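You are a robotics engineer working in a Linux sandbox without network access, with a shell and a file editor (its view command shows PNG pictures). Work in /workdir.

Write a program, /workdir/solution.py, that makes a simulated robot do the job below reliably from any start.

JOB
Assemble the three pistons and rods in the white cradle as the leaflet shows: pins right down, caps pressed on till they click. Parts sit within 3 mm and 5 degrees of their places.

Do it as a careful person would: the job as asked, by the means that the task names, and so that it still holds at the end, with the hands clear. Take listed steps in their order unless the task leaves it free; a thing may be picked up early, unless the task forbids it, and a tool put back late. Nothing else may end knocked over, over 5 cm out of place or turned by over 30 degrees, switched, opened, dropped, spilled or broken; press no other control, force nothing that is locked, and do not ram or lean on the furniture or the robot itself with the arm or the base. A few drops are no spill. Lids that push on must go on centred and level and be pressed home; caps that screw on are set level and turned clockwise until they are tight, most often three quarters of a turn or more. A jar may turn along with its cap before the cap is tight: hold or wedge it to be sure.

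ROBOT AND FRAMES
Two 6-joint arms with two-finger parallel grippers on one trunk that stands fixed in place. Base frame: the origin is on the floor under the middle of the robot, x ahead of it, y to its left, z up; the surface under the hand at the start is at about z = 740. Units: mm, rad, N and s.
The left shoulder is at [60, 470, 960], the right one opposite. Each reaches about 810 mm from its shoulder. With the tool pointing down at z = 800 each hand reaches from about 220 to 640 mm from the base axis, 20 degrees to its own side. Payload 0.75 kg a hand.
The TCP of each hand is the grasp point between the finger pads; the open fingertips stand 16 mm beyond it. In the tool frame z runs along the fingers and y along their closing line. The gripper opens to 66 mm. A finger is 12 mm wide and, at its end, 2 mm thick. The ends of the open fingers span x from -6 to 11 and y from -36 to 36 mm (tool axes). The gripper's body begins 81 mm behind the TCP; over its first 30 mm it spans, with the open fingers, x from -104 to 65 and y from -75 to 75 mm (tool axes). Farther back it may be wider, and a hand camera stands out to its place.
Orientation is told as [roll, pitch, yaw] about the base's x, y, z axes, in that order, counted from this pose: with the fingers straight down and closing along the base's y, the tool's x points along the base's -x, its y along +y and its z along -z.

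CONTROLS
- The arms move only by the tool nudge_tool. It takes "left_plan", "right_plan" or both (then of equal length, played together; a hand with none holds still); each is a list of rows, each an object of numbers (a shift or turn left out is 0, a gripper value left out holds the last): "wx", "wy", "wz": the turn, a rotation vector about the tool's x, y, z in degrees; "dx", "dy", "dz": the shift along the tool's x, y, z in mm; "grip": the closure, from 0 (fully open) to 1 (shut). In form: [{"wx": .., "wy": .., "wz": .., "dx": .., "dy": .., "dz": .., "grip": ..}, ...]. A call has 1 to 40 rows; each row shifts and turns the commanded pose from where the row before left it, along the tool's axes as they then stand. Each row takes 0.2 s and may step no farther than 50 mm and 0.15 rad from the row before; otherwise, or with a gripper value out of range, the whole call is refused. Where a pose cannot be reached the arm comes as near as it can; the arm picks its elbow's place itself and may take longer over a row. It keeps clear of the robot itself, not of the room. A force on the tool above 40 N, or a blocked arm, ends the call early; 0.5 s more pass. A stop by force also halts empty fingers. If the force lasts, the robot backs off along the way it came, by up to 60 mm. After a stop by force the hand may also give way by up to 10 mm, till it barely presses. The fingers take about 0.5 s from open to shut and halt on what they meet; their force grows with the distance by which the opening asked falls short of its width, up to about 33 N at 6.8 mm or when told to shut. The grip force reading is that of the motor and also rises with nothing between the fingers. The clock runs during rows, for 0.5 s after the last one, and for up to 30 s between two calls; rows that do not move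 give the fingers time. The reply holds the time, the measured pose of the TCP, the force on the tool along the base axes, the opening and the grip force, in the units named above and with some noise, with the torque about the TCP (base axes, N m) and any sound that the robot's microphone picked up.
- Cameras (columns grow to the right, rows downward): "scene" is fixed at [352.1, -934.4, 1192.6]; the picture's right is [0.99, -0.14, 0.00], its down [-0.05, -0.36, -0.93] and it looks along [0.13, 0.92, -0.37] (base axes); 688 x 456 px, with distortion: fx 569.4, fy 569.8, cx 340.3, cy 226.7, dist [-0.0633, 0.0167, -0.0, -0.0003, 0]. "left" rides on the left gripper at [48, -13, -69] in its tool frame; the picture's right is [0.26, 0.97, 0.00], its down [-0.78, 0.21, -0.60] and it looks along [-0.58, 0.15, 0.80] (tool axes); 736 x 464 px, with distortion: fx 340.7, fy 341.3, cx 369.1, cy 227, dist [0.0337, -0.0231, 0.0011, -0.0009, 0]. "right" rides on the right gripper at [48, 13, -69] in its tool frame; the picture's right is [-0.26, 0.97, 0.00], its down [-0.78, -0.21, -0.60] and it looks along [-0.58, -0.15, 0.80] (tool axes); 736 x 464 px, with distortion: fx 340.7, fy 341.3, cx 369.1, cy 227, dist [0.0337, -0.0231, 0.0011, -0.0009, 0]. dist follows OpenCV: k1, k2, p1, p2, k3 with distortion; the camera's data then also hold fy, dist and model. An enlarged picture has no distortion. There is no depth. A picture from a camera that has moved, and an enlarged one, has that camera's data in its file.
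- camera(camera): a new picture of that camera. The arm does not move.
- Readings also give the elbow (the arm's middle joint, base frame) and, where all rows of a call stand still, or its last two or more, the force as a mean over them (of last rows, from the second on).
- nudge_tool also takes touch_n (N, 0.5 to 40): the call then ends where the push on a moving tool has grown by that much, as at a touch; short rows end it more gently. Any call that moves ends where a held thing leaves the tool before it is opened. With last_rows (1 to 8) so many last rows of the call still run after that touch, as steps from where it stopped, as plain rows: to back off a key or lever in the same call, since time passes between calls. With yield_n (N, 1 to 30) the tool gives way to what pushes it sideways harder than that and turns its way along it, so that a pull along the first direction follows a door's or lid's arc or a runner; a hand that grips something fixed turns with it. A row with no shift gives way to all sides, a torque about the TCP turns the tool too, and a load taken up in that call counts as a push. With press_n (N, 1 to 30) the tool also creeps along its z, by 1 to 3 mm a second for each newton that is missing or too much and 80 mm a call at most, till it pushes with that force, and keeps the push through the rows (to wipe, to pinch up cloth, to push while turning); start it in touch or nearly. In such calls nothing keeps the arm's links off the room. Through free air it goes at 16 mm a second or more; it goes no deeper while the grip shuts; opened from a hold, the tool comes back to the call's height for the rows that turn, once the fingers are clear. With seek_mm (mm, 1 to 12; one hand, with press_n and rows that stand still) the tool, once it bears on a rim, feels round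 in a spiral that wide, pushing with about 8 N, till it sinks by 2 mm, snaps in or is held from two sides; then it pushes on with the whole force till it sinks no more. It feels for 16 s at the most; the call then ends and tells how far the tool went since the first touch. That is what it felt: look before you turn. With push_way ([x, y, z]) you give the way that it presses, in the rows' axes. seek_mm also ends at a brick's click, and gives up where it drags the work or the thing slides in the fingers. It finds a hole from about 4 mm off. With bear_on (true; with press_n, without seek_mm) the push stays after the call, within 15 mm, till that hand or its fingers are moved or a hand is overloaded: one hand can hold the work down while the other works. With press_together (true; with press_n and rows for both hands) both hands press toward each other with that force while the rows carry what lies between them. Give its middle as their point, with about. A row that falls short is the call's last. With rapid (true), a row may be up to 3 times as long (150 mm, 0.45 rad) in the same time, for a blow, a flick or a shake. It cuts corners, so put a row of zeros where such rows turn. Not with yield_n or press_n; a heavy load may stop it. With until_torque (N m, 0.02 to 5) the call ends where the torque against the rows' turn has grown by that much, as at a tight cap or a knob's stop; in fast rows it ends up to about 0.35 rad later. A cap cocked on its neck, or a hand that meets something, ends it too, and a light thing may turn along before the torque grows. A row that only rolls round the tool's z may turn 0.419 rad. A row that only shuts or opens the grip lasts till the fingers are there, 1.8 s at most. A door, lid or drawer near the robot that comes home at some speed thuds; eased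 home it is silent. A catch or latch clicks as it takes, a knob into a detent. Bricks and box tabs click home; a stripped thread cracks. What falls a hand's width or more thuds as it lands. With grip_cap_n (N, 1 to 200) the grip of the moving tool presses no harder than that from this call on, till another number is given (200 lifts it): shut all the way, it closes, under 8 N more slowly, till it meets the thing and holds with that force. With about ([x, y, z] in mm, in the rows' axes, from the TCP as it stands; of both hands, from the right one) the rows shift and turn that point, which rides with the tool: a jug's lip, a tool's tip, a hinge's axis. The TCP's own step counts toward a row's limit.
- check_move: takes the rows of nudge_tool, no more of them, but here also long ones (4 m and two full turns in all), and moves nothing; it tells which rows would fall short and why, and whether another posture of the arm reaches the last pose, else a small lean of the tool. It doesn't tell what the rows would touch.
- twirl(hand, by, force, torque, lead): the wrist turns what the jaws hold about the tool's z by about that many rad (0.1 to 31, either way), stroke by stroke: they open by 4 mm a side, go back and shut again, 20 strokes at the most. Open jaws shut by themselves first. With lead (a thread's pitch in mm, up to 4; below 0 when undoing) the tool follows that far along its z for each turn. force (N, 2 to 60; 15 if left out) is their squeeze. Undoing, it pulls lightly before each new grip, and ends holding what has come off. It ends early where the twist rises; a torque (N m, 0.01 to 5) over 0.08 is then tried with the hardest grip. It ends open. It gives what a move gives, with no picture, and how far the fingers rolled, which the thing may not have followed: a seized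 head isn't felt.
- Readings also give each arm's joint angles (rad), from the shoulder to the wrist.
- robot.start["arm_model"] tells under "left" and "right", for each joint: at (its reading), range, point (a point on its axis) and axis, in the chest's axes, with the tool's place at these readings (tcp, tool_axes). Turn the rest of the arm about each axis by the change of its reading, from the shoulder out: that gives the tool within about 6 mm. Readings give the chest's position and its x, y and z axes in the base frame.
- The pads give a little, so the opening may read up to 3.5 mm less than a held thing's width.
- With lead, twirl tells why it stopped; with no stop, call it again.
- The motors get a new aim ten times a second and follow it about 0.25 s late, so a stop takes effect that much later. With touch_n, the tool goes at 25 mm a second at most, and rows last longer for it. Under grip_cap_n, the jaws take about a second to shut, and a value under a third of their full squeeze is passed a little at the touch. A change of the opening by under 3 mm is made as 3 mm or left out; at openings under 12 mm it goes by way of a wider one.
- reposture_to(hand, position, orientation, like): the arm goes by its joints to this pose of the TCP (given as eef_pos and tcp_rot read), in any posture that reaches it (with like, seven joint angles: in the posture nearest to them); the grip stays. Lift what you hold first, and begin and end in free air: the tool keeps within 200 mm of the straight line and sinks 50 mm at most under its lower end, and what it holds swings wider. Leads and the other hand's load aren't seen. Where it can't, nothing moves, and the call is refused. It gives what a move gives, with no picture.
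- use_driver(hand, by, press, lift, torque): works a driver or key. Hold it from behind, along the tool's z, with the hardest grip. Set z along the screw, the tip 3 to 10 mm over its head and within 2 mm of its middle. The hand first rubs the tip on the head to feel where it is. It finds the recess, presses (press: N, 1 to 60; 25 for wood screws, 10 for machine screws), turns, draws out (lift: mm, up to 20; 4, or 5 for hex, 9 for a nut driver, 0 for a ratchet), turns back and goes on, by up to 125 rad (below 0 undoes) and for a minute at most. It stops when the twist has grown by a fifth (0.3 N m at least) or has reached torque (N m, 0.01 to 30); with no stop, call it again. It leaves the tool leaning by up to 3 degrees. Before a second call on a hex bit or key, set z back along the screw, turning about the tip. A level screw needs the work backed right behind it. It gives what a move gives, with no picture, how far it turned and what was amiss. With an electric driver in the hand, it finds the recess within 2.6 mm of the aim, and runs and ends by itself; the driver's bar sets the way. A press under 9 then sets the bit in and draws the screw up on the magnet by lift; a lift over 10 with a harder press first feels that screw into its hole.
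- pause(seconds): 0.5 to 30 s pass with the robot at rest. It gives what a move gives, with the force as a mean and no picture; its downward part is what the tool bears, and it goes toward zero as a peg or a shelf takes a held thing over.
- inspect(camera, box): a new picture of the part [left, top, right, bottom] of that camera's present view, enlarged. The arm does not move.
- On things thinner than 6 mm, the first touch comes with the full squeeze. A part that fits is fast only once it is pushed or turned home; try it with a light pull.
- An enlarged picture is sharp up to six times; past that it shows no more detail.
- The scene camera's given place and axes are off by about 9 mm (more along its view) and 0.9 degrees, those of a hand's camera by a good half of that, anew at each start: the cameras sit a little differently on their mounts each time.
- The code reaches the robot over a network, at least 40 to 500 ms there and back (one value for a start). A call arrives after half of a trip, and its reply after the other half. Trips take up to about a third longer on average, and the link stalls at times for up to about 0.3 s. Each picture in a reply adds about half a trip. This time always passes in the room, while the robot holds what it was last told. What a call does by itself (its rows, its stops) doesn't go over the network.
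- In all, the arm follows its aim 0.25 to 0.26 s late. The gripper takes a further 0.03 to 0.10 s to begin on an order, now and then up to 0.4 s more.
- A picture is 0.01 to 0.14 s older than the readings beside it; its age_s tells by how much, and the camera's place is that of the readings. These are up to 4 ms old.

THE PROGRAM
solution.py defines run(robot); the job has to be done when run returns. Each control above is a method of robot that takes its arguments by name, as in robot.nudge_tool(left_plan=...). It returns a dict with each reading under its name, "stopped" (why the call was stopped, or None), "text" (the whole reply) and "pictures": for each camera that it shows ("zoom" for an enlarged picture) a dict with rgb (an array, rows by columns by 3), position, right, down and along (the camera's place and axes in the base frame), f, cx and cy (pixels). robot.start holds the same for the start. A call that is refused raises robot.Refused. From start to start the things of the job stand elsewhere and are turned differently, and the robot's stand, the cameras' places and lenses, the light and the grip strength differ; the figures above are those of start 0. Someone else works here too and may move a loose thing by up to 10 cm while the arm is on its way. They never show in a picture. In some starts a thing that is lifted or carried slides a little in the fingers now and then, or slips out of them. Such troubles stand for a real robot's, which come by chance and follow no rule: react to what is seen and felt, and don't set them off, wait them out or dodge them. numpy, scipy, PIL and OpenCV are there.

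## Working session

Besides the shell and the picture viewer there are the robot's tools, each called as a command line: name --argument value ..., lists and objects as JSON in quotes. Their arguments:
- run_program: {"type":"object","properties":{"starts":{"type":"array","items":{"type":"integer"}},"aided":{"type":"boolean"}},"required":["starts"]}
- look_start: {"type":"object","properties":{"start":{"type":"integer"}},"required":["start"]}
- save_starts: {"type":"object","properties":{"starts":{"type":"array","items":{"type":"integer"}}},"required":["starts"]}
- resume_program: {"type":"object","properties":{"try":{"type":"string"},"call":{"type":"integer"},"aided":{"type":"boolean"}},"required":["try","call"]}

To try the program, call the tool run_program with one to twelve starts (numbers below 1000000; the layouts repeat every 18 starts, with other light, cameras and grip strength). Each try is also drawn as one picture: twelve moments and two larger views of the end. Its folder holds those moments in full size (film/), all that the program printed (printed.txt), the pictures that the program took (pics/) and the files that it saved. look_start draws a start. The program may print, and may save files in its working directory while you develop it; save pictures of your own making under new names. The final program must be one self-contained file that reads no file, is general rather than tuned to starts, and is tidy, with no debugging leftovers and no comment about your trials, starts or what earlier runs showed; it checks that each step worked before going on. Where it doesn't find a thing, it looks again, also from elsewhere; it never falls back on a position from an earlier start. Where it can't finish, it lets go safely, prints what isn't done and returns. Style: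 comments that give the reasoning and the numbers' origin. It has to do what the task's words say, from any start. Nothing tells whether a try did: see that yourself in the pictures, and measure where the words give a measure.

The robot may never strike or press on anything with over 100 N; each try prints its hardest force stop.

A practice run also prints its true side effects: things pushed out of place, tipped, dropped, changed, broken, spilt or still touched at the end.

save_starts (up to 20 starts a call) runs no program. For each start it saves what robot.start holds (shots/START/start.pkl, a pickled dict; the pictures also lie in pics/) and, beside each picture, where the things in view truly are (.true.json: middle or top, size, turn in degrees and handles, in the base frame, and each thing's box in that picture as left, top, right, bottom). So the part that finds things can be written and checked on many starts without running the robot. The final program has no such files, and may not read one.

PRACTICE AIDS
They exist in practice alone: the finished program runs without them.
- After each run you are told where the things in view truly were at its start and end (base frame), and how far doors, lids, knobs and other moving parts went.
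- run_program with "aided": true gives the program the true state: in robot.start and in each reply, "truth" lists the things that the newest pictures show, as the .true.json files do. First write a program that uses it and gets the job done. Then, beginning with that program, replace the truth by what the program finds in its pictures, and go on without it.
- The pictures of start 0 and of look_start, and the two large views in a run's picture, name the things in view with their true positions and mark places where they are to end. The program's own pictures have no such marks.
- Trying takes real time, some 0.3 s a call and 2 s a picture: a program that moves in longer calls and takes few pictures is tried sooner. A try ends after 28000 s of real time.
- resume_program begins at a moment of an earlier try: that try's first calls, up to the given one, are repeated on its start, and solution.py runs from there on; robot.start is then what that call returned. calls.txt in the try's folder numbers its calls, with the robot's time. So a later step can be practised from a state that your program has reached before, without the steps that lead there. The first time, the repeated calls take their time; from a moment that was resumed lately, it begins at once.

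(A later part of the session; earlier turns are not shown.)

```bash
cd /workdir && sed -n 900,1135p solution.py; echo .......; sed -n '/^class Eyes/,/taking and putting down/p' solution.py | head -120
```

```text
    def bearing(self, place):
        """The azimuth of a place from this arm's shoulder."""
        way = np.asarray(place) - shoulder(self.side)
        return np.arctan2(way[1], way[0])


# -------------------------------------------------------------------------------------------------------- the workplace

CAMERA_SPREAD = spread(1.2, 0.005)      # of a calibrated hand camera's pose, from the residuals of calibrations


def green_patch(shot):
    """Where on the table the largest patch of green lies, which is the cradle's plate; None if there is none."""
    view = shot.views[0]
    mask = (likeness(view.blurred(1), GREEN) > 0.5).astype(np.uint8)
    mask = cv2.morphologyEx(mask, cv2.MORPH_OPEN, np.ones((3, 3)))
    v, u = np.nonzero(mask)
    if len(u) < 300:
        return None
    P = on_plane(shot, view, np.c_[u, v], TABLE + 7)
    # The leaflet's drawings are green too, but seem to lie farther off than any place that an arm can reach.
    P = P[P[:, 0] < 720]
    return (np.percentile(P, 3, axis=0) + np.percentile(P, 97, axis=0)) / 2 if len(P) > 300 else None


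def on_plane(shot, view, uv, height):
    """Where the rays through these pixels come down to a height."""
    rays = view.rays(uv) @ shot.pose[:3, :3].T
    return shot.pose[:3, 3] + rays * ((height - shot.pose[2, 3]) / np.minimum(rays[:, 2], -1e-3))[:, None]


class Cell:
    """The robot and what is known of the things round it."""

    def __init__(self, robot):
        self.robot, self.reading, self.heard = robot, robot.start, ""
        self.cradle = self.leaflet = None
        self.racks, self.parts = [], []
        self.falls = []     # places where something may have been hit by a falling part
        self.arms = [Arm(self, name) for name in SIDE]

    def call(self, control, **arguments):
        try:
            reply = getattr(self.robot, control)(**arguments)
        except self.robot.Refused as refusal:
            raise Trouble(f"{control} was refused: {refusal}")
        if "left_eef_pos" in reply:
            self.reading = reply
        self.heard += "".join(line for line in reply["text"].splitlines() if line.startswith("heard"))
        return reply

    def other(self, arm):
        return self.arms[1 - self.arms.index(arm)]

    def nearer(self, place):
        return self.arms[int(place[1] < 0)]

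    def things(self, but=None):
        return [b for b in (self.cradle, self.leaflet, TRUNK, *self.racks, *self.parts) if b and b is not but]

    def scene(self, arm):
        """What may show in a hand's pictures and is modelled well enough to say what it hides."""
        return [self.cradle, *self.parts, *self.racks, self.other(arm).body()]

    def place_cradle(self, T):
        self.cradle = self.cradle or Body(CRADLE, T)
        self.cradle.pose = T
        self.leaflet = Body(LEAFLET, T @ LEAFLET_PLACE)

    # ---------------------------------------------------------------------------------------------------- keeping clear

    def clearance(self, poses, points, bodies, most=25.0):
        """The least distance to the table and to some bodies, up to most, of points at a pose or at each of many."""
        P = points @ np.swapaxes(poses[..., :3, :3], -1, -2) + poses[..., None, :3, 3]
        least, lo, hi = np.minimum(most, P[..., 2] - TABLE), P.reshape(-1, 3).min(0), P.reshape(-1, 3).max(0)
        for body in bodies:
            skin = apply(body.pose, body.model.skin)
            first, last = skin.min(0) - most - 3, skin.max(0) + most + 3
            if (first < hi).all() and (last > lo).all():
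                near = P[..., 2] < last[2]
                for axis in (0, 1):
                    near &= (P[..., axis] > first[axis]) & (P[..., axis] < last[axis])
                least[near] = np.minimum(least[near], body.distance(P[near], most))
        return least.min(-1)

    def swept(self, arm, path, bodies):
        """The clearance of hand and load at each joint vector of a path."""
        points = arm.hand()[1].skin
        if arm.load:
            points = np.r_[points, apply(arm.hold, arm.load.model.skin)]
        return self.clearance(np.array([forward(arm.side, q) for q in path]), points, bodies)

    def routes(self, arm, goal):
        """Ways to a pose: up, across and down again, from the lowest to the highest."""
        for height in (0, 70, 100, 130, 170, 220):
            A, B = (shift(z=max(0, TABLE + height - T[2, 3])) @ T for T in (arm.tool, goal))
            if min(arm.ease(A), arm.ease(B)) < min(0.15, arm.ease(arm.tool), arm.ease(goal)) - 0.01:
                continue
            qa, qb = backward(arm.side, A), backward(arm.side, B)
            across = np.linspace(qa, qb, int(np.abs(qb - qa).max() / 0.03) + 2)
            yield arm.line(arm.tool, A) + list(across[1:]) + arm.line(B, goal)

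    def cross(self, arm, goal):
        """Takes a hand to a pose by the lowest way that keeps 18 mm clear, which is twice what the tool strays."""
        things, ways = self.things(but=arm.load), []
        for path in self.routes(arm, goal):
            room = self.swept(arm, path, things)
            # Near both ends the way only has to lead away from whatever is close there.
            rise = 2.0 * np.arange(len(path))
            lack = (np.minimum(18, np.minimum(room[0] + rise, room[-1] + rise[::-1]) - 2) - room).max()
            if room.min() > min(room[0], room[-1], 8) - 2:
                ways.append((lack + 0.5 * len(ways), path))
            if lack <= 0:
                break
        if not ways:
            raise Trouble(f"no free way for the {arm.name} hand")
        arm.follow(min(ways, key=lambda w: w[0])[1], 25 if arm.load else 36)

    def park(self, arm):
        """Hand up and out to its own side."""
        goal = pose(lean(-0.3 * arm.side, 0), (340, 400 * arm.side, 960))
        if np.linalg.norm(arm.tool[:3, 3] - goal[:3, 3]) > 30:
            self.cross(arm, goal)

    def travel(self, arm, goal):
        """Only one arm works at a time, so that the two can't meet."""
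        self.park(self.other(arm))
        self.cross(arm, goal)

    def face(self, arm, target, turn=0.0, tilt=0.15, away=260):
        """Turns a hand's camera on a place, from as near to the wanted stand as the arm reaches with ease."""
        way, azimuth = rz(arm.bearing(target))[:, 0], arm.bearing(target) - turn * arm.side
        things = self.things(but=arm.load)
        changes = itertools.product(range(0, 200, 15), (0, -0.1, 0.1, -0.2, 0.2, 0.35), (0, 30, 60))
        for back, more, up in sorted(changes, key=lambda c: c[0] + 250 * abs(c[1]) + c[2]):
            goal = shift(*(0, 0, up) - back * way) @ arm.sight(target, azimuth, tilt + more, away)
            if arm.ease(goal) > 0.3 and self.swept(arm, [backward(arm.side, goal)], things)[0] > 20:
                return self.travel(arm, goal)
        raise Trouble(f"the {arm.name} camera has no view of a place")

    # ------------------------------------------------------------------------------------------------------ calibration

    def fit_mount(self, arm, shot):
        """The camera's true place on the hand, from the fingers in its picture, and the inverse of its covariance.

        It is off by about 5 mm and half a degree; the search goes to more than twice that.
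        """
        fingers = Body(Model(finger_solids(arm.opening)[::2]), np.eye(4))
        camera, fits = Shot(arm.mount, shot.views, (PIN, shift(z=-100))), []
        guesses = [shift(*by) for by in itertools.product(range(-12, 13, 4), repeat=3)]
        for T in search(camera, fingers.model, guesses, 2, keep=8):
            camera.pose = inv(T) @ arm.mount
            for reach in (3.0, 1.5):
                fit = Fit(camera, {camera: spread(5, 0.004)}, [fingers], [fingers], reach)
            fits.append((fit.share[fingers], camera.pose, fit.doubt[camera]))
        share, arm.mount, doubt = max(fits, key=lambda f: f[0])
        # The fingers' model is true at their ends, but may be turned about these by half a degree.
        about = adjoint(inv(arm.mount) @ shift(*TIP)) * spread(0.3, 0.01)
        return arm.mount, np.linalg.inv(doubt + about @ about.T)

    def find_cradle(self, arm):
        """The first sight of the cradle, while the camera's pose is still off by degrees."""
        for y, z in ((20, 960), (120, 1000), (-100, 1000)):
            self.travel(arm, pose(lean(-0.2 * arm.side, 0.1), (400, y * arm.side, z)))
            shot = arm.shoot()
            patch = green_patch(shot)
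            if patch is None:
                continue
            guesses = [pose(rz(yaw), (*patch[:2], TABLE)) @ shift(50) for yaw in np.arange(-0.4, 0.41, 0.04)]
            fits = []
            for T in search(shot, CRADLE, guesses, 70):
                body = Body(CRADLE, T)
                fits.append((Fit(shot, {body: spread(30, 0.1)}, [], [body], 8.0).share[body], body.pose))
            share, T = max(fits, key=lambda f: f[0], default=(0, None))
            if share > 0.5:
                return shot, T
        raise Trouble("the cradle is not to be seen")

    def calibrate(self):
        """Finds each arm's joint offsets and camera mount, and the cradle, from views of the cradle."""
        sights, mounts = [], {}
        for arm in self.arms:
            arm.take_up()
        for arm in self.arms:
            shot, seen = self.find_cradle(arm)
            if self.cradle is None:
                self.place_cradle(pose(rz(heading(seen)), (*seen[:2, 3], TABLE)))
            mounts[arm] = self.fit_mount(arm, shot)
            shot.pose = self.cradle.pose @ inv(seen) @ shot.pose
            # Azimuth beside the bearing, tilt, distance and point of aim: the postures of the work, and some more.
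            views = [None, (0, 0.1, 240, -90, 0), (0.1, 0.6, 200, -30, 45), (-0.7, 0.7, 190, -20, 60),
                     (-0.7, 0.3, 170, -70, 80), (0, 0.75, 180, 0, 10), (0.6, 0.4, 220, -80, 30),
                     (0, 0.35, 160, -120, 0), (-0.5, 0.9, 230, 0, 90), (-0.3, 0.1, 250, -100, 110)]
            for view in views:
                if view:
                    turn, tilt, away, x, y = view
                    self.face(arm, apply(self.cradle.pose, (x, y * arm.side, LANE)), turn, tilt, away)
                    shot = arm.shoot()
                shot.pose = self.cradle.pose @ inv(search(shot, CRADLE, [self.cradle.pose], 15)[0]) @ shot.pose
                fit = Fit(shot, {shot: spread(20, 0.05)}, [self.cradle], [self.cradle], 5.0)
                if fit.share[self.cradle] > 0.45:
                    sights.append((arm, arm.read_joints(), inv(self.cradle.pose) @ shot.pose,
                                   np.linalg.inv(fit.doubt[shot] + np.diag(spread(0.3, 0.0015) ** 2))))
                    self.solve(sights, mounts)
            if sum(s[0] is arm for s in sights) < 5:
                raise Trouble(f"the {arm.name} arm could not be calibrated")

    def solve(self, sights, mounts):
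        """Least squares over all sights so far: for the cradle, which stands level, and each arm's offsets and mount.

        The tool is 2 to 6 degrees from where it is read, most of which falls to the three joints of the wrist.
        """
        def add(columns, J, info, error):
            H[np.ix_(columns, columns)] += J.T @ info @ J
            b[columns] -= J.T @ info @ error

        level = pose(rz(heading(self.cradle.pose)), (*self.cradle.pose[:2, 3], TABLE))
        on_table = np.diag(spread((50, 50, 1), (1e-4, 1e-4, 0.1)) ** -2)
        for _ in range(4):
            H, b = np.zeros((30, 30)), np.zeros(30)
            add(np.r_[:6], np.eye(6), on_table, gap(level, self.cradle.pose))
            for arm, first in zip(self.arms, (6, 18)):
                add(np.r_[first:first + 6], np.eye(6), np.diag(spread(0.025, 0.06) ** -2), arm.offset)
                mount, info = mounts.get(arm, (arm.mount, np.eye(6)))
                add(np.r_[first + 6:first + 12], np.eye(6), info, gap(mount, arm.mount))
                for _, q, seen, info in (s for s in sights if s[0] is arm):
                    camera = forward(arm.side, q + arm.offset) @ arm.mount
                    J = np.kron(np.eye(2), camera[:3, :3].T) @ jacobian(arm.side, q + arm.offset, camera[:3, 3])
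                    error = gap(self.cradle.pose @ seen, camera)
                    # A sight that disagrees with the rest counts for less.
                    doubted = info / (1 + error @ info @ error / 30 * (len(sights) > 4))
                    add(np.r_[:6, first:first + 12], np.c_[-adjoint(inv(seen)), J, np.eye(6)], doubted, error)
            x = np.linalg.solve(H, b)
            self.place_cradle(self.cradle.pose @ twist(x[:6]))
            for arm, first in zip(self.arms, (6, 18)):
                arm.offset = arm.offset + x[first:first + 6]
.......
class Eyes(Cell):
    """Finds the parts and keeps their poses up to date."""

    def glance(self, arm, *targets):
        """A shot whose camera is set right by as much of the cradle as shows in it."""
        shot = arm.shoot(*targets)
        Fit(shot, {shot: CAMERA_SPREAD}, [self.cradle], self.scene(arm), 4.0)
        return shot

    def recognise(self, arm, kinds, fallen, place, reach=0.0, pixels=None):
        """The merit and the part, of these kinds, that best fits an enlarged picture at a place or within reach of it.

        A part that may have fallen is tried in all the ways that it can rest, and then in any attitude.
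        """
        shot = self.glance(arm, (place, 2.6 * max(k.model.radius for k in kinds) + 2 * reach + 20 + 30 * fallen))
        eye, scene, found = shot.pose[:3, 3], self.scene(arm), [(0, None)]
        metal, _, grid = strange(shot, scene)
        # Edges within 8 mm of something strange count most; a shiny part may mirror the table, so not these alone.
        margin = np.ones((2 * int(8 * shot.views[0].f / 3 / (eye[2] - TABLE)) + 1,) * 2)
        heed = 1 - 0.6 * fallen * (1 - cv2.dilate(metal.astype(float), margin))
        aside = self.cradle.distance((*place[:2], TABLE + 3))

        def raised(point, height):
            return eye + (point - eye) * (height - eye[2]) / (point[2] - eye[2])

        def covers(part, points):
            rays = apply(inv(shot.pose), points)
            return cast(shot.placed([part] + scene), rays / rays[:, 2:])[3] == 0

        def weigh(part, doubt):
            fit = Fit(shot, {part: doubt}, [], scene + [part], 3.0)
            # A pose that is free in all ways fits a little better even where it is wrong.
            merit = fit.share[part] - 0.08 * part.askew
            merit *= fit.shown[part] > 4 * part.model.radius and self.possible(part)
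            if merit > 0.4 and pixels is not None:      # it has to cover the patch: a cap also fits a rod's end
                merit *= ramp(covers(part, pixels).mean(), 0, 0.7 - 0.3 * fallen)
            if merit > 0.4 and fallen:                  # and it has to be more than some of the cradle's edges
                covered = covers(part, grid.reshape(-1, 3))
                merit *= ramp(metal.ravel()[covered].sum() / (covered.sum() + 1), 0, 0.15)
            found.append((merit, part))

        # The table, the cradle's plate and its lanes.
        floors = [0] * int(not fallen or aside > -reach - 2) + [7, LANE] * int(fallen and aside < reach + 10)
        for kind, floor in itertools.product(kinds, floors):
            model = kind.model
            for rest in [kind.laid] + [T for T in kind.rests if fallen and distance(T, kind.laid) > 5]:
                height = TABLE + floor + apply(rest, model.middle)[2]
                foot = (*raised(place, height)[:2], TABLE + floor)
                # A step of the turn moves the model's ends by about 5 mm.
                count = 1 if kind is PINS and rest[2, 2] > 0.9 else int(1.2 * model.radius)
                poses = [pose(rz(a), foot) @ rest for a in np.arange(count) * 2 * np.pi / count]
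                for T in search(shot, model, poses, reach + 12 + 0.3 * model.radius, scene, 3 - fallen, heed=heed):
                    middle = apply(T, model.middle)
                    weigh(Part(kind, shift(*raised(middle, height) - middle) @ T), lying(T, 6, 4, 0.015, 0.15))
        for kind in kinds if fallen and max(f[0] for f in found) < 0.75 else ():
            model, spot = kind.model, raised(place, TABLE + kind.rests[0][2, 3] + (18 if aside < 20 else 4))
            poses = [pose(R, spot) @ shift(*-model.middle) for R in kind.tumbles]
            poses = [shift(*unit(spot - eye) * depth) @ T
                     for rough in search(shot, model, poses, reach + 15 + 0.3 * model.radius, (), 40, 2.0, heed)
                     for T in jostled(model, rough, 0.15, 1) for depth in (0, -14, 14)]
            for T in distinct(search(shot, model, poses, 6, scene, len(poses), heed=heed))[:6]:
                weigh(Part(kind, T, True), ASKEW)
        return max(found, key=lambda f: f[0])

    def possible(self, part):
        """Whether a pose keeps out of the table, by what one picture tells of height, and off the other parts."""
        others = [p for p in self.parts if p.kind is part.kind and p is not part]
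        return (apply(part.pose, part.model.skin)[:, 2].min() > TABLE - 10
                and all(np.linalg.norm(part.middle - p.middle) > 12 for p in others))

    def missing(self):
        return [k for k in KINDS if sum(p.kind is k for p in self.parts) < 3]

    def hunt(self, kinds, stands, fallen, least):
        """Looks from one stand (arm, place) after another till all three of each of these kinds are known."""
        for arm, place in stands:
            if not set(kinds) & set(self.missing()):
                break
            self.face(arm, np.array([*place, TABLE]), 0, 0.05, 270)
            shot = self.glance(arm)
            nearest_first = sorted(patches(shot, self.scene(arm)), key=lambda p: np.linalg.norm(p[0][:2] - place))
            for spot, area, pixels, whole in nearest_first:
                # With its shank behind a finger, a rod's big end looks like a cap. Out of its rack, a part may mirror
                # the table or lie half hidden.
                likely = [k for k in self.missing() if k in kinds and (whole or k is not CAPS)
                          and max(40, k.patch[0] / (1 + 3 * fallen)) < area < k.patch[1]]
                # Beyond 45 degrees from straight down, parts hide one another; a later stand will do better.
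                if likely and np.linalg.norm(spot[:2] - shot.pose[:2, 3]) < 1.1 * (shot.pose[2, 3] - TABLE):
                    merit, part = self.recognise(arm, likely, fallen, spot, 0, pixels)
                    if merit > least:
                        self.parts.append(part)

    def stands(self, arm):
        """Places to look at that cover an arm's side of the table twice over."""
        return [(arm, np.array([x, y * arm.side])) for x, y in
                ((400, 230), (540, 230), (560, 380), (420, 400), (330, 300), (480, 300), (600, 300), (620, 450),
                 (520, 100), (340, 80))]

    def survey(self):
        """Finds all twelve parts. Those that stand in racks are looked for on the left first, the rest on the right."""
        left, right = self.arms
        for kinds, first, second in (((RODS, CAPS), right, left), ((PISTONS, PINS), left, right)):
            self.hunt(kinds, self.stands(first) + self.stands(second), False, FAIR)
        for part in self.parts:
            if part.kind is PISTONS:
                self.racks.append(Body(PISTON_RACK, part.pose))
            elif part.kind is PINS:
                self.racks.append(Body(PIN_RACK, pose(self.cradle.pose[:3, :3], part.middle)))

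    def comb(self, near):
        """Looks everywhere for what is missing, from a place outward: first for a sure fit, then for a fair one."""
        round_it = np.clip(near[:2] + [(0, 0), (-90, 0), (0, 110), (0, -110), (90, 0)], (280, -560), (720, 560))
        channels = [apply(self.cradle.pose, (x, y, 0))[:2] for x in (-110, 20) for y in (-45, 45)]
        wide = [stand for arm in self.arms for stand in self.stands(arm) + [(arm, place) for place in channels]]
        wide.sort(key=lambda stand: np.linalg.norm(stand[1] - near[:2]))
        stands = [(self.nearer(place), place) for place in round_it] + wide
        self.hunt(KINDS, stands[:10], True, SURE)
        self.hunt(KINDS, stands, True, FAIR)

    def lose(self, part):
```

```bash
cd /workdir && grep -n "NOTE\|checkpoint\|open(\|pickle\|truth\|# dev\|start [0-9]" solution.py; python3 -m pyflakes solution.py 2>/dev/null; md5sum solution.py; tail -20 solution.py
```

```text
1c25313705192ed866b061601fb5fd96  solution.py
        for arm in self.arms:
            with contextlib.suppress(Trouble):
                self.free_hand(arm)
        for arm in sorted(self.arms, key=lambda a: abs(a.tool[1, 3])):
            with contextlib.suppress(Trouble):
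                self.park(arm)


def run(robot):
    job = Job(robot)
    try:
        job.calibrate()
        job.survey()
        job.assemble()
    except Trouble as trouble:
        print(f"Stopped: {trouble}.")
    finally:
        job.withdraw()
    undone = [f"{('right', 'middle', 'left')[lane + 1]} {kind.name}" for kind, lane in job.to_do()]
    print(f"Not done: {', '.join(undone)}." if undone else "All twelve parts were seen to sit, and each cap clicked.")
```

run_program --starts '[146,147,148,149,150,151]'

```text
start 146: the program ran to its end; ended at 1271 s after 915 calls; force stops 0; side effects: none; picture: runs/049_start146/film.png
truly, at the start (base frame, mm): piston middle [603.0, 352.0, 779.0], turned -88.0 degrees; connecting rod middle [605.0, -254.0, 748.0], turned -88.0 degrees; gudgeon pin middle [472.0, 286.0, 763.0], turned -88.0 degrees; piston middle [607.0, 262.0, 779.0], turned -88.0 degrees; connecting rod middle [659.0, -333.0, 748.0], turned -79.0 degrees; gudgeon pin middle [473.0, 238.0, 763.0], turned -88.0 degrees; piston middle [610.0, 172.0, 779.0], turned -88.0 degrees; connecting rod middle [696.0, -438.0, 748.0], turned -106.0 degrees; gudgeon pin middle [475.0, 190.0, 763.0], turned -88.0 degrees; big-end cap middle [430.0, -273.0, 748.0], turned -82.0 degrees; big-end cap middle [376.0, -311.0, 748.0], turned -72.0 degrees; big-end cap middle [546.0, -431.0, 748.0], turned -92.0 degrees
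truly, at the end (base frame, mm): piston middle [641.0, -126.0, 779.0], turned -88.0 degrees; connecting rod middle [574.0, 51.0, 778.0], turned -87.0 degrees; gudgeon pin middle [634.0, -36.0, 780.0], turned 36.0 degrees; piston middle [635.0, 53.0, 779.0], turned -88.0 degrees; connecting rod middle [580.0, -128.0, 778.0], turned -88.0 degrees; gudgeon pin middle [637.0, -126.0, 780.0], turned -29.0 degrees; piston middle [638.0, -36.0, 779.0], turned -88.0 degrees; connecting rod middle [577.0, -38.0, 779.0], turned -88.0 degrees; gudgeon pin middle [631.0, 53.0, 780.0], turned -125.0 degrees; big-end cap middle [515.0, 48.0, 779.0], turned -87.0 degrees; big-end cap middle [521.0, -130.0, 779.0], turned -88.0 degrees; big-end cap middle [518.0, -40.0, 779.0], turned -88.0 degrees
All twelve parts were seen to sit, and each cap clicked.

start 147: the program ran to its end; ended at 1417 s after 1177 calls; force stops 19, the hardest at 40 N; side effects: none; picture: runs/049_start147/film.png
truly, at the start (base frame, mm): piston middle [580.0, 373.0, 779.0], turned -86.0 degrees; connecting rod middle [625.0, -225.0, 748.0], turned -91.0 degrees; gudgeon pin middle [452.0, 301.0, 763.0], turned -86.0 degrees; piston middle [587.0, 283.0, 779.0], turned -86.0 degrees; connecting rod middle [678.0, -309.0, 748.0], turned -85.0 degrees; gudgeon pin middle [455.0, 253.0, 763.0], turned -86.0 degrees; piston middle [594.0, 193.0, 779.0], turned -86.0 degrees; connecting rod middle [671.0, -435.0, 748.0], turned -83.0 degrees; gudgeon pin middle [459.0, 205.0, 763.0], turned -86.0 degrees; big-end cap middle [474.0, -212.0, 748.0], turned -97.0 degrees; big-end cap middle [411.0, -297.0, 748.0], turned -93.0 degrees; big-end cap middle [531.0, -323.0, 748.0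], turned -67.0 degrees
truly, at the end (base frame, mm): piston middle [638.0, -103.0, 779.0], turned -86.0 degrees; connecting rod middle [564.0, 70.0, 778.0], turned -85.0 degrees; gudgeon pin middle [626.0, -14.0, 780.0], turned -159.0 degrees; piston middle [624.0, 76.0, 779.0], turned -86.0 degrees; connecting rod middle [577.0, -108.0, 778.0], turned -85.0 degrees; gudgeon pin middle [635.0, -103.0, 780.0], turned 154.0 degrees; piston middle [630.0, -14.0, 779.0], turned -86.0 degrees; connecting rod middle [568.0, -18.0, 778.0], turned -86.0 degrees; gudgeon pin middle [621.0, 76.0, 780.0], turned -141.0 degrees; big-end cap middle [517.0, -113.0, 778.0], turned -85.0 degrees; big-end cap middle [531.0, -323.0, 748.0], turned -67.0 degrees
Stopped: gave up on a cap: the right arm was stopped: stopped in row 1 (right hand): the force on the tool passed its limit at 40 N (the readings are from after the stop); the commanded pose is now the measured one.
Not done: right cap, middle cap.

start 148: the program ran to its end; ended at 1196 s after 999 calls; force stops 1, the hardest at 40 N; side effects: none; picture: runs/049_start148/film.png
truly, at the start (base frame, mm): piston middle [594.0, 374.0, 779.0], turned -85.0 degrees; connecting rod middle [689.0, -226.0, 748.0], turned -84.0 degrees; gudgeon pin middle [465.0, 301.0, 763.0], turned -85.0 degrees; piston middle [601.0, 284.0, 779.0], turned -85.0 degrees; connecting rod middle [634.0, -316.0, 748.0], turned -90.0 degrees; gudgeon pin middle [469.0, 253.0, 763.0], turned -85.0 degrees; piston middle [609.0, 194.0, 779.0], turned -85.0 degrees; connecting rod middle [665.0, -447.0, 748.0], turned -89.0 degrees; gudgeon pin middle [473.0, 205.0, 763.0], turned -85.0 degrees; big-end cap middle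 [400.0, -168.0, 748.0], turned -108.0 degrees; big-end cap middle [515.0, -319.0, 748.0], turned -51.0 degrees; big-end cap middle [459.0, -318.0, 748.0], turned -83.0 degrees
truly, at the end (base frame, mm): piston middle [655.0, -102.0, 779.0], turned -85.0 degrees; connecting rod middle [579.0, 71.0, 778.0], turned -84.0 degrees; gudgeon pin middle [644.0, -12.0, 780.0], turned -129.0 degrees; piston middle [640.0, 77.0, 779.0], turned -85.0 degrees; connecting rod middle [594.0, -107.0, 778.0], turned -85.0 degrees; gudgeon pin middle [651.0, -103.0, 780.0], turned 175.0 degrees; piston middle [647.0, -12.0, 779.0], turned -85.0 degrees; connecting rod middle [586.0, -17.0, 778.0], turned -85.0 degrees; gudgeon pin middle [636.0, 77.0, 780.0], turned 16.0 degrees; big-end cap middle [520.0, 65.0, 779.0], turned -84.0 degrees; big-end cap middle [528.0, -22.0, 779.0], turned -85.0 degrees; big-end cap middle [535.0, -112.0, 779.0], turned -85.0 degrees
All twelve parts were seen to sit, and each cap clicked.

start 149: the program ran to its end; ended at 1329 s after 1077 calls; force stops 0; side effects: none; picture: runs/049_start149/film.png
truly, at the start (base frame, mm): piston middle [596.0, 361.0, 779.0], turned -88.0 degrees; connecting rod middle [596.0, -248.0, 748.0], turned -83.0 degrees; gudgeon pin middle [464.0, 294.0, 763.0], turned -88.0 degrees; piston middle [599.0, 271.0, 779.0], turned -88.0 degrees; connecting rod middle [643.0, -334.0, 748.0], turned -85.0 degrees; gudgeon pin middle [466.0, 246.0, 763.0], turned -88.0 degrees; piston middle [603.0, 182.0, 779.0], turned -88.0 degrees; connecting rod middle [664.0, -430.0, 748.0], turned -81.0 degrees; gudgeon pin middle [468.0, 198.0, 763.0], turned -88.0 degrees; big-end cap middle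 [392.0, -117.0, 748.0], turned -100.0 degrees; big-end cap middle [524.0, -364.0, 748.0], turned -89.0 degrees; big-end cap middle [393.0, -335.0, 748.0], turned -73.0 degrees
truly, at the end (base frame, mm): piston middle [636.0, -117.0, 779.0], turned -88.0 degrees; connecting rod middle [568.0, 59.0, 778.0], turned -88.0 degrees; gudgeon pin middle [628.0, -27.0, 780.0], turned 179.0 degrees; piston middle [629.0, 62.0, 779.0], turned -88.0 degrees; connecting rod middle [574.0, -119.0, 778.0], turned -88.0 degrees; gudgeon pin middle [632.0, -117.0, 780.0], turned 145.0 degrees; piston middle [632.0, -27.0, 779.0], turned -88.0 degrees; connecting rod middle [571.0, -29.0, 778.0], turned -88.0 degrees; gudgeon pin middle [625.0, 61.0, 780.0], turned 13.0 degrees; big-end cap middle [509.0, 57.0, 779.0], turned -88.0 degrees; big-end cap middle [512.0, -31.0, 779.0], turned -88.0 degrees; big-end cap middle [515.0, -121.0, 779.0], turned -88.0 degrees
All twelve parts were seen to sit, and each cap clicked.

start 150: the program ran to its end; ended at 1039 s after 928 calls; force stops 0; side effects: none; picture: runs/049_start150/film.png
truly, at the start (base frame, mm): piston middle [576.0, 402.0, 779.0], turned -84.0 degrees; connecting rod middle [643.0, -179.0, 748.0], turned -81.0 degrees; gudgeon pin middle [450.0, 326.0, 763.0], turned -84.0 degrees; piston middle [586.0, 312.0, 779.0], turned -84.0 degrees; connecting rod middle [676.0, -282.0, 748.0], turned -79.0 degrees; gudgeon pin middle [455.0, 278.0, 763.0], turned -84.0 degrees; piston middle [595.0, 223.0, 779.0], turned -84.0 degrees; connecting rod middle [698.0, -376.0, 748.0], turned -82.0 degrees; gudgeon pin middle [460.0, 230.0, 763.0], turned -84.0 degrees; big-end cap middle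 [440.0, -172.0, 748.0], turned -56.0 degrees; big-end cap middle [504.0, -207.0, 748.0], turned -63.0 degrees; big-end cap middle [397.0, -329.0, 748.0], turned -44.0 degrees
truly, at the end (base frame, mm): piston middle [648.0, -74.0, 779.0], turned -84.0 degrees; connecting rod middle [568.0, 98.0, 778.0], turned -84.0 degrees; gudgeon pin middle [635.0, 15.0, 780.0], turned -158.0 degrees; piston middle [629.0, 104.0, 779.0], turned -84.0 degrees; connecting rod middle [587.0, -80.0, 778.0], turned -85.0 degrees; gudgeon pin middle [644.0, -75.0, 780.0], turned 171.0 degrees; piston middle [638.0, 15.0, 779.0], turned -84.0 degrees; connecting rod middle [577.0, 10.0, 778.0], turned -85.0 degrees; gudgeon pin middle [625.0, 104.0, 780.0], turned -101.0 degrees; big-end cap middle [509.0, 92.0, 779.0], turned -84.0 degrees; big-end cap middle [528.0, -85.0, 779.0], turned -85.0 degrees; big-end cap middle [519.0, 4.0, 779.0], turned -85.0 degrees
All twelve parts were seen to sit, and each cap clicked.

start 151: the program ran to its end; ended at 1218 s after 951 calls; force stops 0; side effects: none; picture: runs/049_start151/film.png
truly, at the start (base frame, mm): piston middle [579.0, 385.0, 779.0], turned -86.0 degrees; connecting rod middle [602.0, -220.0, 748.0], turned -83.0 degrees; gudgeon pin middle [451.0, 313.0, 763.0], turned -86.0 degrees; piston middle [586.0, 295.0, 779.0], turned -86.0 degrees; connecting rod middle [606.0, -307.0, 748.0], turned -77.0 degrees; gudgeon pin middle [454.0, 265.0, 763.0], turned -86.0 degrees; piston middle [593.0, 206.0, 779.0], turned -86.0 degrees; connecting rod middle [602.0, -438.0, 748.0], turned -112.0 degrees; gudgeon pin middle [458.0, 218.0, 763.0], turned -86.0 degrees; big-end cap middle [373.0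, -192.0, 748.0], turned -90.0 degrees; big-end cap middle [485.0, -303.0, 748.0], turned -95.0 degrees; big-end cap middle [407.0, -377.0, 748.0], turned -48.0 degrees
truly, at the end (base frame, mm): piston middle [636.0, -91.0, 779.0], turned -86.0 degrees; connecting rod middle [562.0, 83.0, 779.0], turned -85.0 degrees; gudgeon pin middle [626.0, -1.0, 780.0], turned 3.0 degrees; piston middle [623.0, 88.0, 779.0], turned -86.0 degrees; connecting rod middle [576.0, -96.0, 779.0], turned -86.0 degrees; gudgeon pin middle [633.0, -91.0, 780.0], turned 173.0 degrees; piston middle [630.0, -1.0, 779.0], turned -86.0 degrees; connecting rod middle [569.0, -6.0, 778.0], turned -86.0 degrees; gudgeon pin middle [619.0, 87.0, 780.0], turned 16.0 degrees; big-end cap middle [503.0, 78.0, 779.0], turned -85.0 degrees; big-end cap middle [517.0, -100.0, 779.0], turned -86.0 degrees; big-end cap middle [510.0, -10.0, 779.0], turned -86.0 degrees
All twelve parts were seen to sit, and each cap clicked.
```

```bash
cd /workdir && ls runs/049_start147 runs/049_start147/pics | head -20; wc runs/049_start147/calls.txt; grep -n -i "reposture" runs/049_start147/calls.txt | cut -c1-120 | head -30; sed -n 1,3p runs/049_start147/calls.txt | cut -c1-400
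```

```text
runs/049_start147:
calls.txt
film
film.png
pics
printed.txt
solution.py

runs/049_start147/pics:
000_left.json
000_left.png
000_right.json
000_right.png
000_scene.json
000_scene.png
006_zoom.json
006_zoom.png
009_zoom.json
009_zoom.png
011_zoom.json
 1177  4708 26777 runs/049_start147/calls.txt
1:1 0.8 s reposture_to
2:2 1.7 s reposture_to
890:890 1138.3 s reposture_to
905:905 1152.4 s reposture_to
921:921 1167.7 s reposture_to
937:937 1182.8 s reposture_to
952:952 1197.2 s reposture_to
968:968 1212.4 s reposture_to
983:983 1226.6 s reposture_to
1000:1000 1242.6 s reposture_to
1014:1014 1256.0 s reposture_to
1031:1031 1272.0 s reposture_to
1047:1047 1287.3 s reposture_to
1063:1063 1302.4 s reposture_to
1079:1079 1317.7 s reposture_to
1095:1095 1332.8 s reposture_to
1111:1111 1347.7 s reposture_to
1128:1128 1363.6 s reposture_to
1143:1143 1377.9 s reposture_to
1159:1159 1395.3 s reposture_to
1176:1176 1411.3 s reposture_to
1 0.8 s reposture_to
2 1.7 s reposture_to
3 6.2 s nudge_tool
```

View /workdir/runs/049_start147/film.png

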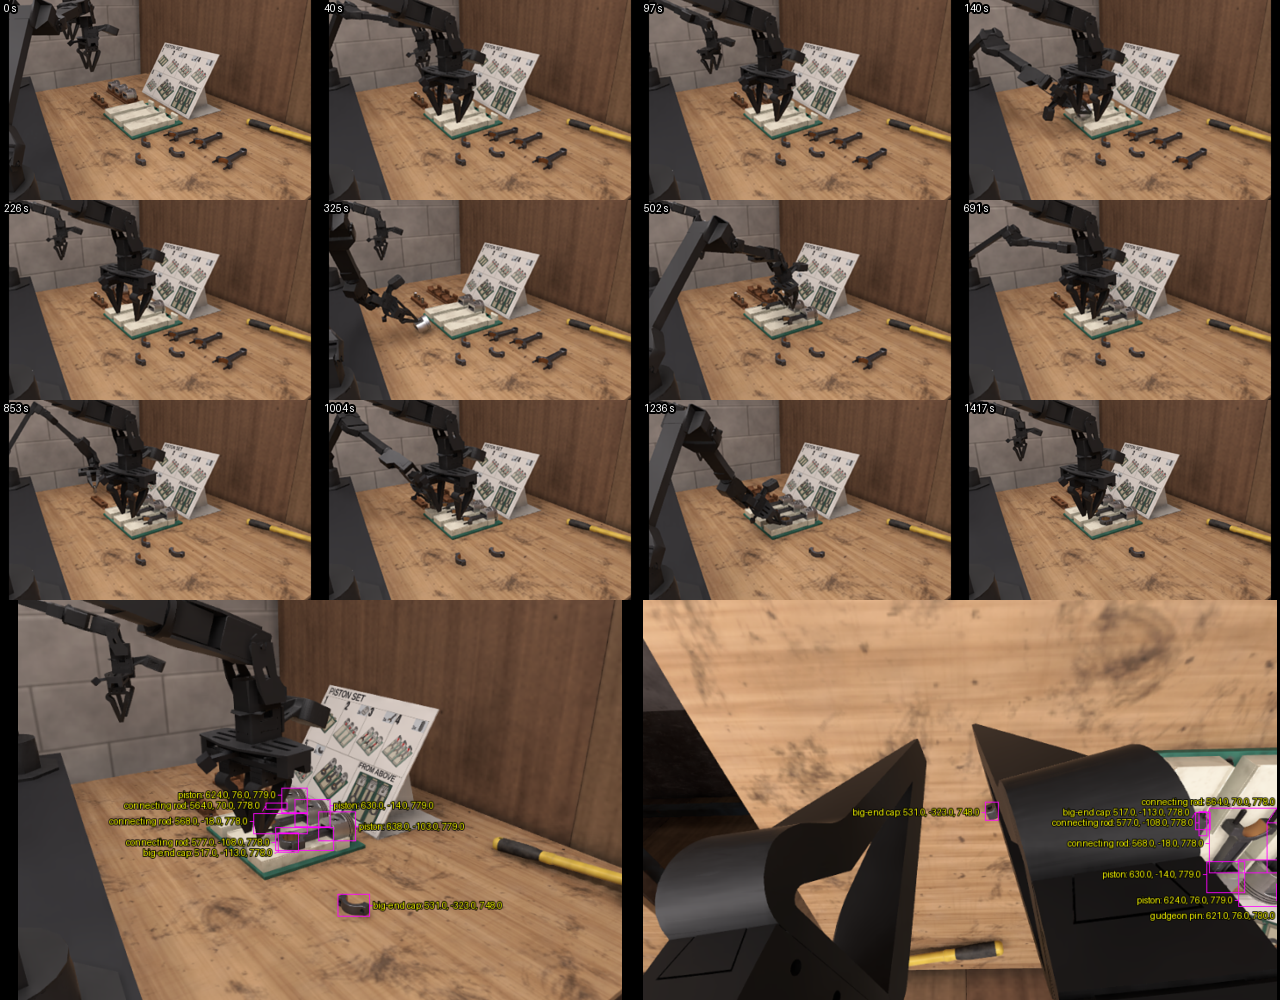

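```bash
cd /workdir && cat dev.py; cat caps.py; grep -n "NOTE" sol/e_arm.py
```

```text
# ---- development only
import pickle, time, traceback, os, warnings; warnings.filterwarnings('ignore', 'Gimbal')
np.set_printoptions(precision=2, suppress=True, linewidth=190)
DEG = spread(1, 180 / np.pi)
NCALL = [0]; DROP = {}; DROPS = []; RNG = []; SEED = 0
_call = Cell.call
def call(self, control, **a):
    arm = next((x for x in getattr(self, 'arms', []) if x.name + '_plan' in a), None)
    if DROP and arm and arm.load and arm.opening > 5 and len(a[arm.name + '_plan']) >= 6 and DROPS.count(arm.load.kind) < DROP.get(arm.load.kind.name, 0):
        RNG[:] = RNG or [np.random.default_rng(int(abs(sum(self.robot.start['left_eef_pos'] + self.robot.start['right_ft_force'])) * 10) + SEED)]
        if RNG[0].random() < 0.15:     # a test of the recovery: the hand lets go on its way
            rows = a[arm.name + '_plan']; rows = rows[:RNG[0].integers(2, len(rows))]; DROPS.append(arm.load.kind)
            r = _call(self, control, **{arm.name + '_plan': rows[:-1] + [dict(rows[-1], grip=max(0, 1 - (arm.opening + 12) / 66)), {'dx': 0}, {'dx': 0}, {'dx': 0}, {'dx': 0}, {'dx': 0}, {'grip': 1}]}); NCALL[0] += 1
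            log('TEST DROP', arm.load.kind.name, arm.tool[:3, 3], arm.opening); r['stopped'] = 'test drop ' + arm.load.kind.name
            return r
    r = _call(self, control, **a); NCALL[0] += 1
    known = ('t:', 'left_', 'right_', 'chest', 'stops so far', 'left joints', 'right joints')
    if control != 'inspect':
        extra = [l for l in r['text'].split('\n') if l and not l.startswith(known)]
        if extra: log('TEXT', extra)
    return r
Cell.call = call
def overlay(fit, gamma=0.8):
    ims = {}
    for (shot, view, body, o), (J, r, w) in zip(fit.outlines, fit.last):
        im = ims.setdefault(id(view), np.ascontiguousarray((255 * np.clip(view.rgb / 255, 0, 1) ** gamma).astype(np.uint8)[..., ::-1]))
        uv = view.project(apply(inv(shot.pose) @ body.pose, o.points))
        for u, ok in zip(uv, (w > 0.15) & (np.abs(r) < 1.5)): cv2.circle(im, tuple((u * 16).astype(int).tolist()), 16, (255, 0, 0) if ok else (0, 0, 255), -1, cv2.LINE_AA, 4)
    return list(ims.values())
def save_fit(fit, tag):
    for i, im in enumerate(overlay(fit)): cv2.imwrite(f'o{NCALL[0]:04d}_{tag}_{i}.jpg', im, [cv2.IMWRITE_JPEG_QUALITY, 85])
def report(cell, sights):
    print('cradle', cell.cradle.pose[:3, 3], np.degrees(heading(cell.cradle.pose)).round(2))
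    for arm in cell.arms:
        E = np.array([gap(cell.cradle.pose @ s[2] @ inv(arm.mount), forward(arm.side, s[1] + arm.offset)) * DEG for s in sights if s[0] is arm])
        print(arm.name, len(E), 'off', (arm.offset * 1000).round(), 'mount', arm.mount[:3, 3], 'rms', np.sqrt((E ** 2).mean(0)), 'sag', (arm.sag * 1000).round())
def pack(shot):
    return dict(pose=shot.pose.copy(), views=[dict(rgb=v.rgb.astype(np.uint8), f=v.f, cx=v.centre[0], cy=v.centre[1]) for v in shot.views], mount=inv(shot.fingers[1]), opening=2 * shot.fingers[0].boxes[0, 0, 1])
RECS = set(); SURVEYED = []; LOG = None; LOOKS = {}; TROUBLES = []
def log(*a):
    global LOG
    LOG = LOG or open('log.txt', 'w'); print(f'[{NCALL[0]}]', *a, file=LOG, flush=True)
def pp(T):
    return '%s %s' % (T[:3, 3].round(1), np.degrees(Rotation.from_matrix(T[:3, :3]).as_euler('xyz')).round(1))
def NOTE(what, *a):
    if what == 'recognise':
        fit, part, place, merit = a
        log('rec', part.kind.name, place.round(), 'askew %d share %.2f shown %d merit %.2f' % (part.askew, fit.share[part], fit.shown[part], merit), pp(part.pose))
        if merit > 0.4: save_fit(fit, 'rec_%s_%02d' % (part.kind.name, merit * 100))
        if fit.outlines and len(RECS) < 60 and NCALL[0] not in RECS and SURVEYED:
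            RECS.add(NCALL[0]); pickle.dump(dict(shot=pack(fit.outlines[0][0]), place=place, state=state(SURVEYED[0])), open(f'rec{NCALL[0]:04d}.pkl', 'wb'))
    elif what == 'hunt':
        shot, scene = a; metal = strange(shot, scene)[0]; im = np.ascontiguousarray(shot.views[0].rgb.astype(np.uint8)[..., ::-1])
        m = cv2.resize(metal.astype(np.uint8), im.shape[1::-1], interpolation=cv2.INTER_NEAREST); m = m - cv2.erode(m, np.ones((3, 3)))
        im[m > 0] = (255, 0, 255); cv2.imwrite(f'o{NCALL[0]:04d}_hunt.jpg', im)
        log('hunt', [(p[0][:2].round().tolist(), round(p[1]), p[3]) for p in patches(shot, scene) if p[1] > 40])
    elif what == 'look':
        fit, before = a
        for b in fit.share:
            log('look', getattr(getattr(b, 'kind', None), 'name', 'cradle'), 'share %.2f shown %d' % (fit.share[b], fit.shown[b]), pp(b.pose), 'moved', gap(before[b], b.pose) * DEG if b in before else '', 'sd', np.sqrt(np.diag(fit.doubt[b])) * DEG if b in fit.doubt else '')
        LOOKS[NCALL[0]] = LOOKS.get(NCALL[0], -1) + 1; save_fit(fit, 'look' + 'abcdefghijklmnopqrstuvwxyz'[LOOKS[NCALL[0]]] * (LOOKS[NCALL[0]] > 0))
        if min(fit.share.values()) < 0.62 and not LOOKS[NCALL[0]]: pickle.dump(dict(shots=[pack(s) for s in {id(o[0]): o[0] for o in fit.outlines}.values()], bodies=[(getattr(getattr(b, 'kind', None), 'name', 'cradle'), before.get(b), b.pose) for b in fit.share]), open(f'look{NCALL[0]:04d}.pkl', 'wb'))
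    else:
        log(what, *a)
        if what == 'TROUBLE': TROUBLES.append('%d %s' % (NCALL[0], str(a[0]).split(': ')[-1][:40]))
def checkpoint(cell, tag):
    SURVEYED[:] = [cell]
    pickle.dump(state(cell), open(f'ck_{NCALL[0]:04d}_{tag}.pkl', 'wb')); log('checkpoint', tag)
def state(cell):
    return dict(n=NCALL[0], cradle=cell.cradle.pose, racks=[(r.model is PIN_RACK, r.pose) for r in cell.racks], parts=[(KINDS.index(p.kind), p.pose, p.lane) for p in cell.parts],
             arms=[dict({k: getattr(a, k) for k in ('mount', 'offset', 'way', 'sag', 'friction', 'aim', 'hold')}, load=cell.parts.index(a.load) if a.load else None, lens={k: (v if k != 'rgb' else np.zeros(v.shape, np.uint8)) for k, v in a.lens.items()}) for a in cell.arms])
def restore(cls, robot, f):
    S = pickle.load(open(f, 'rb')); cell = cls.__new__(cls); NCALL[0] = S['n']
    cell.robot, cell.reading, cell.heard, cell.cradle = robot, robot.start, '', None
    cell.place_cradle(S['cradle']); cell.racks = [Body(PIN_RACK if k else PISTON_RACK, T) for k, T in S['racks']]; cell.parts = []; cell.arms = []; cell.falls = []
    for k, T, lane in S['parts']:
        cell.parts.append(Part(KINDS[k], T)); cell.parts[-1].lane = lane; cell.parts[-1].clicked = lane is not None; cell.parts[-1].place = inv(cell.cradle.pose) @ T
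    for name, d in zip(SIDE, S['arms']):
        a = Arm.__new__(Arm); a.__dict__.update(d); a.cell, a.name, a.side, a.hands, a.ahead = cell, name, SIDE[name], {}, np.zeros(3)
        a.load = None if d['load'] is None else cell.parts[d['load']]; cell.arms.append(a)
    return cell
def desc(G): return 'x%3.0f z%3.0f lean%3.0f roll%3.0f' % (*apply(G, TIP)[::2], np.degrees(np.arctan2(G[0, 2], -G[2, 2])), np.degrees(np.arcsin(G[2, 1]))) + ' spun' * int(G[1, 1] < 0)
import sys,glob,re
for f in sorted(glob.glob(f'runs/{sys.argv[1]}_*/log.txt')):
    L=[re.sub(' +',' ',l.strip()) for l in open(f)]
    print(f.split('/')[1])
    for i,l in enumerate(L):
        if ' press ' in l and (i+1==len(L) or ' press ' not in L[i+1]):
            s=next((x for x in L[i:] if ' sits ' in x),'')
            stop='STOP' if any('stopped' in x for x in L[i+1:i+3]) else ''
            n=lambda t:re.sub(r'(\d\.\d)\d',r'\1',t)
            print('  ',n(l.split(' dq ')[0]),'q1',l.split('dq [')[1].split()[0],'snap' if 'snap' in l else '',stop,'|',n(' '.join(s.split()[3:8])))
198:            NOTE('  creep', step, round(1000 * turn), left() @ axes.T, round(1000 * logr((goal @ inv(self.tool))[:3, :3])[2]), self.ahead, ((self.aim - self.read_joints()) * 1000).round())
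233:            NOTE('press', force, 'gone', apply(self.tool, point) - apply(start, point), 'F', self.read('ft_force'), 'dq', ((self.aim - self.read_joints()) * 1000).round(), self.cell.heard)
```

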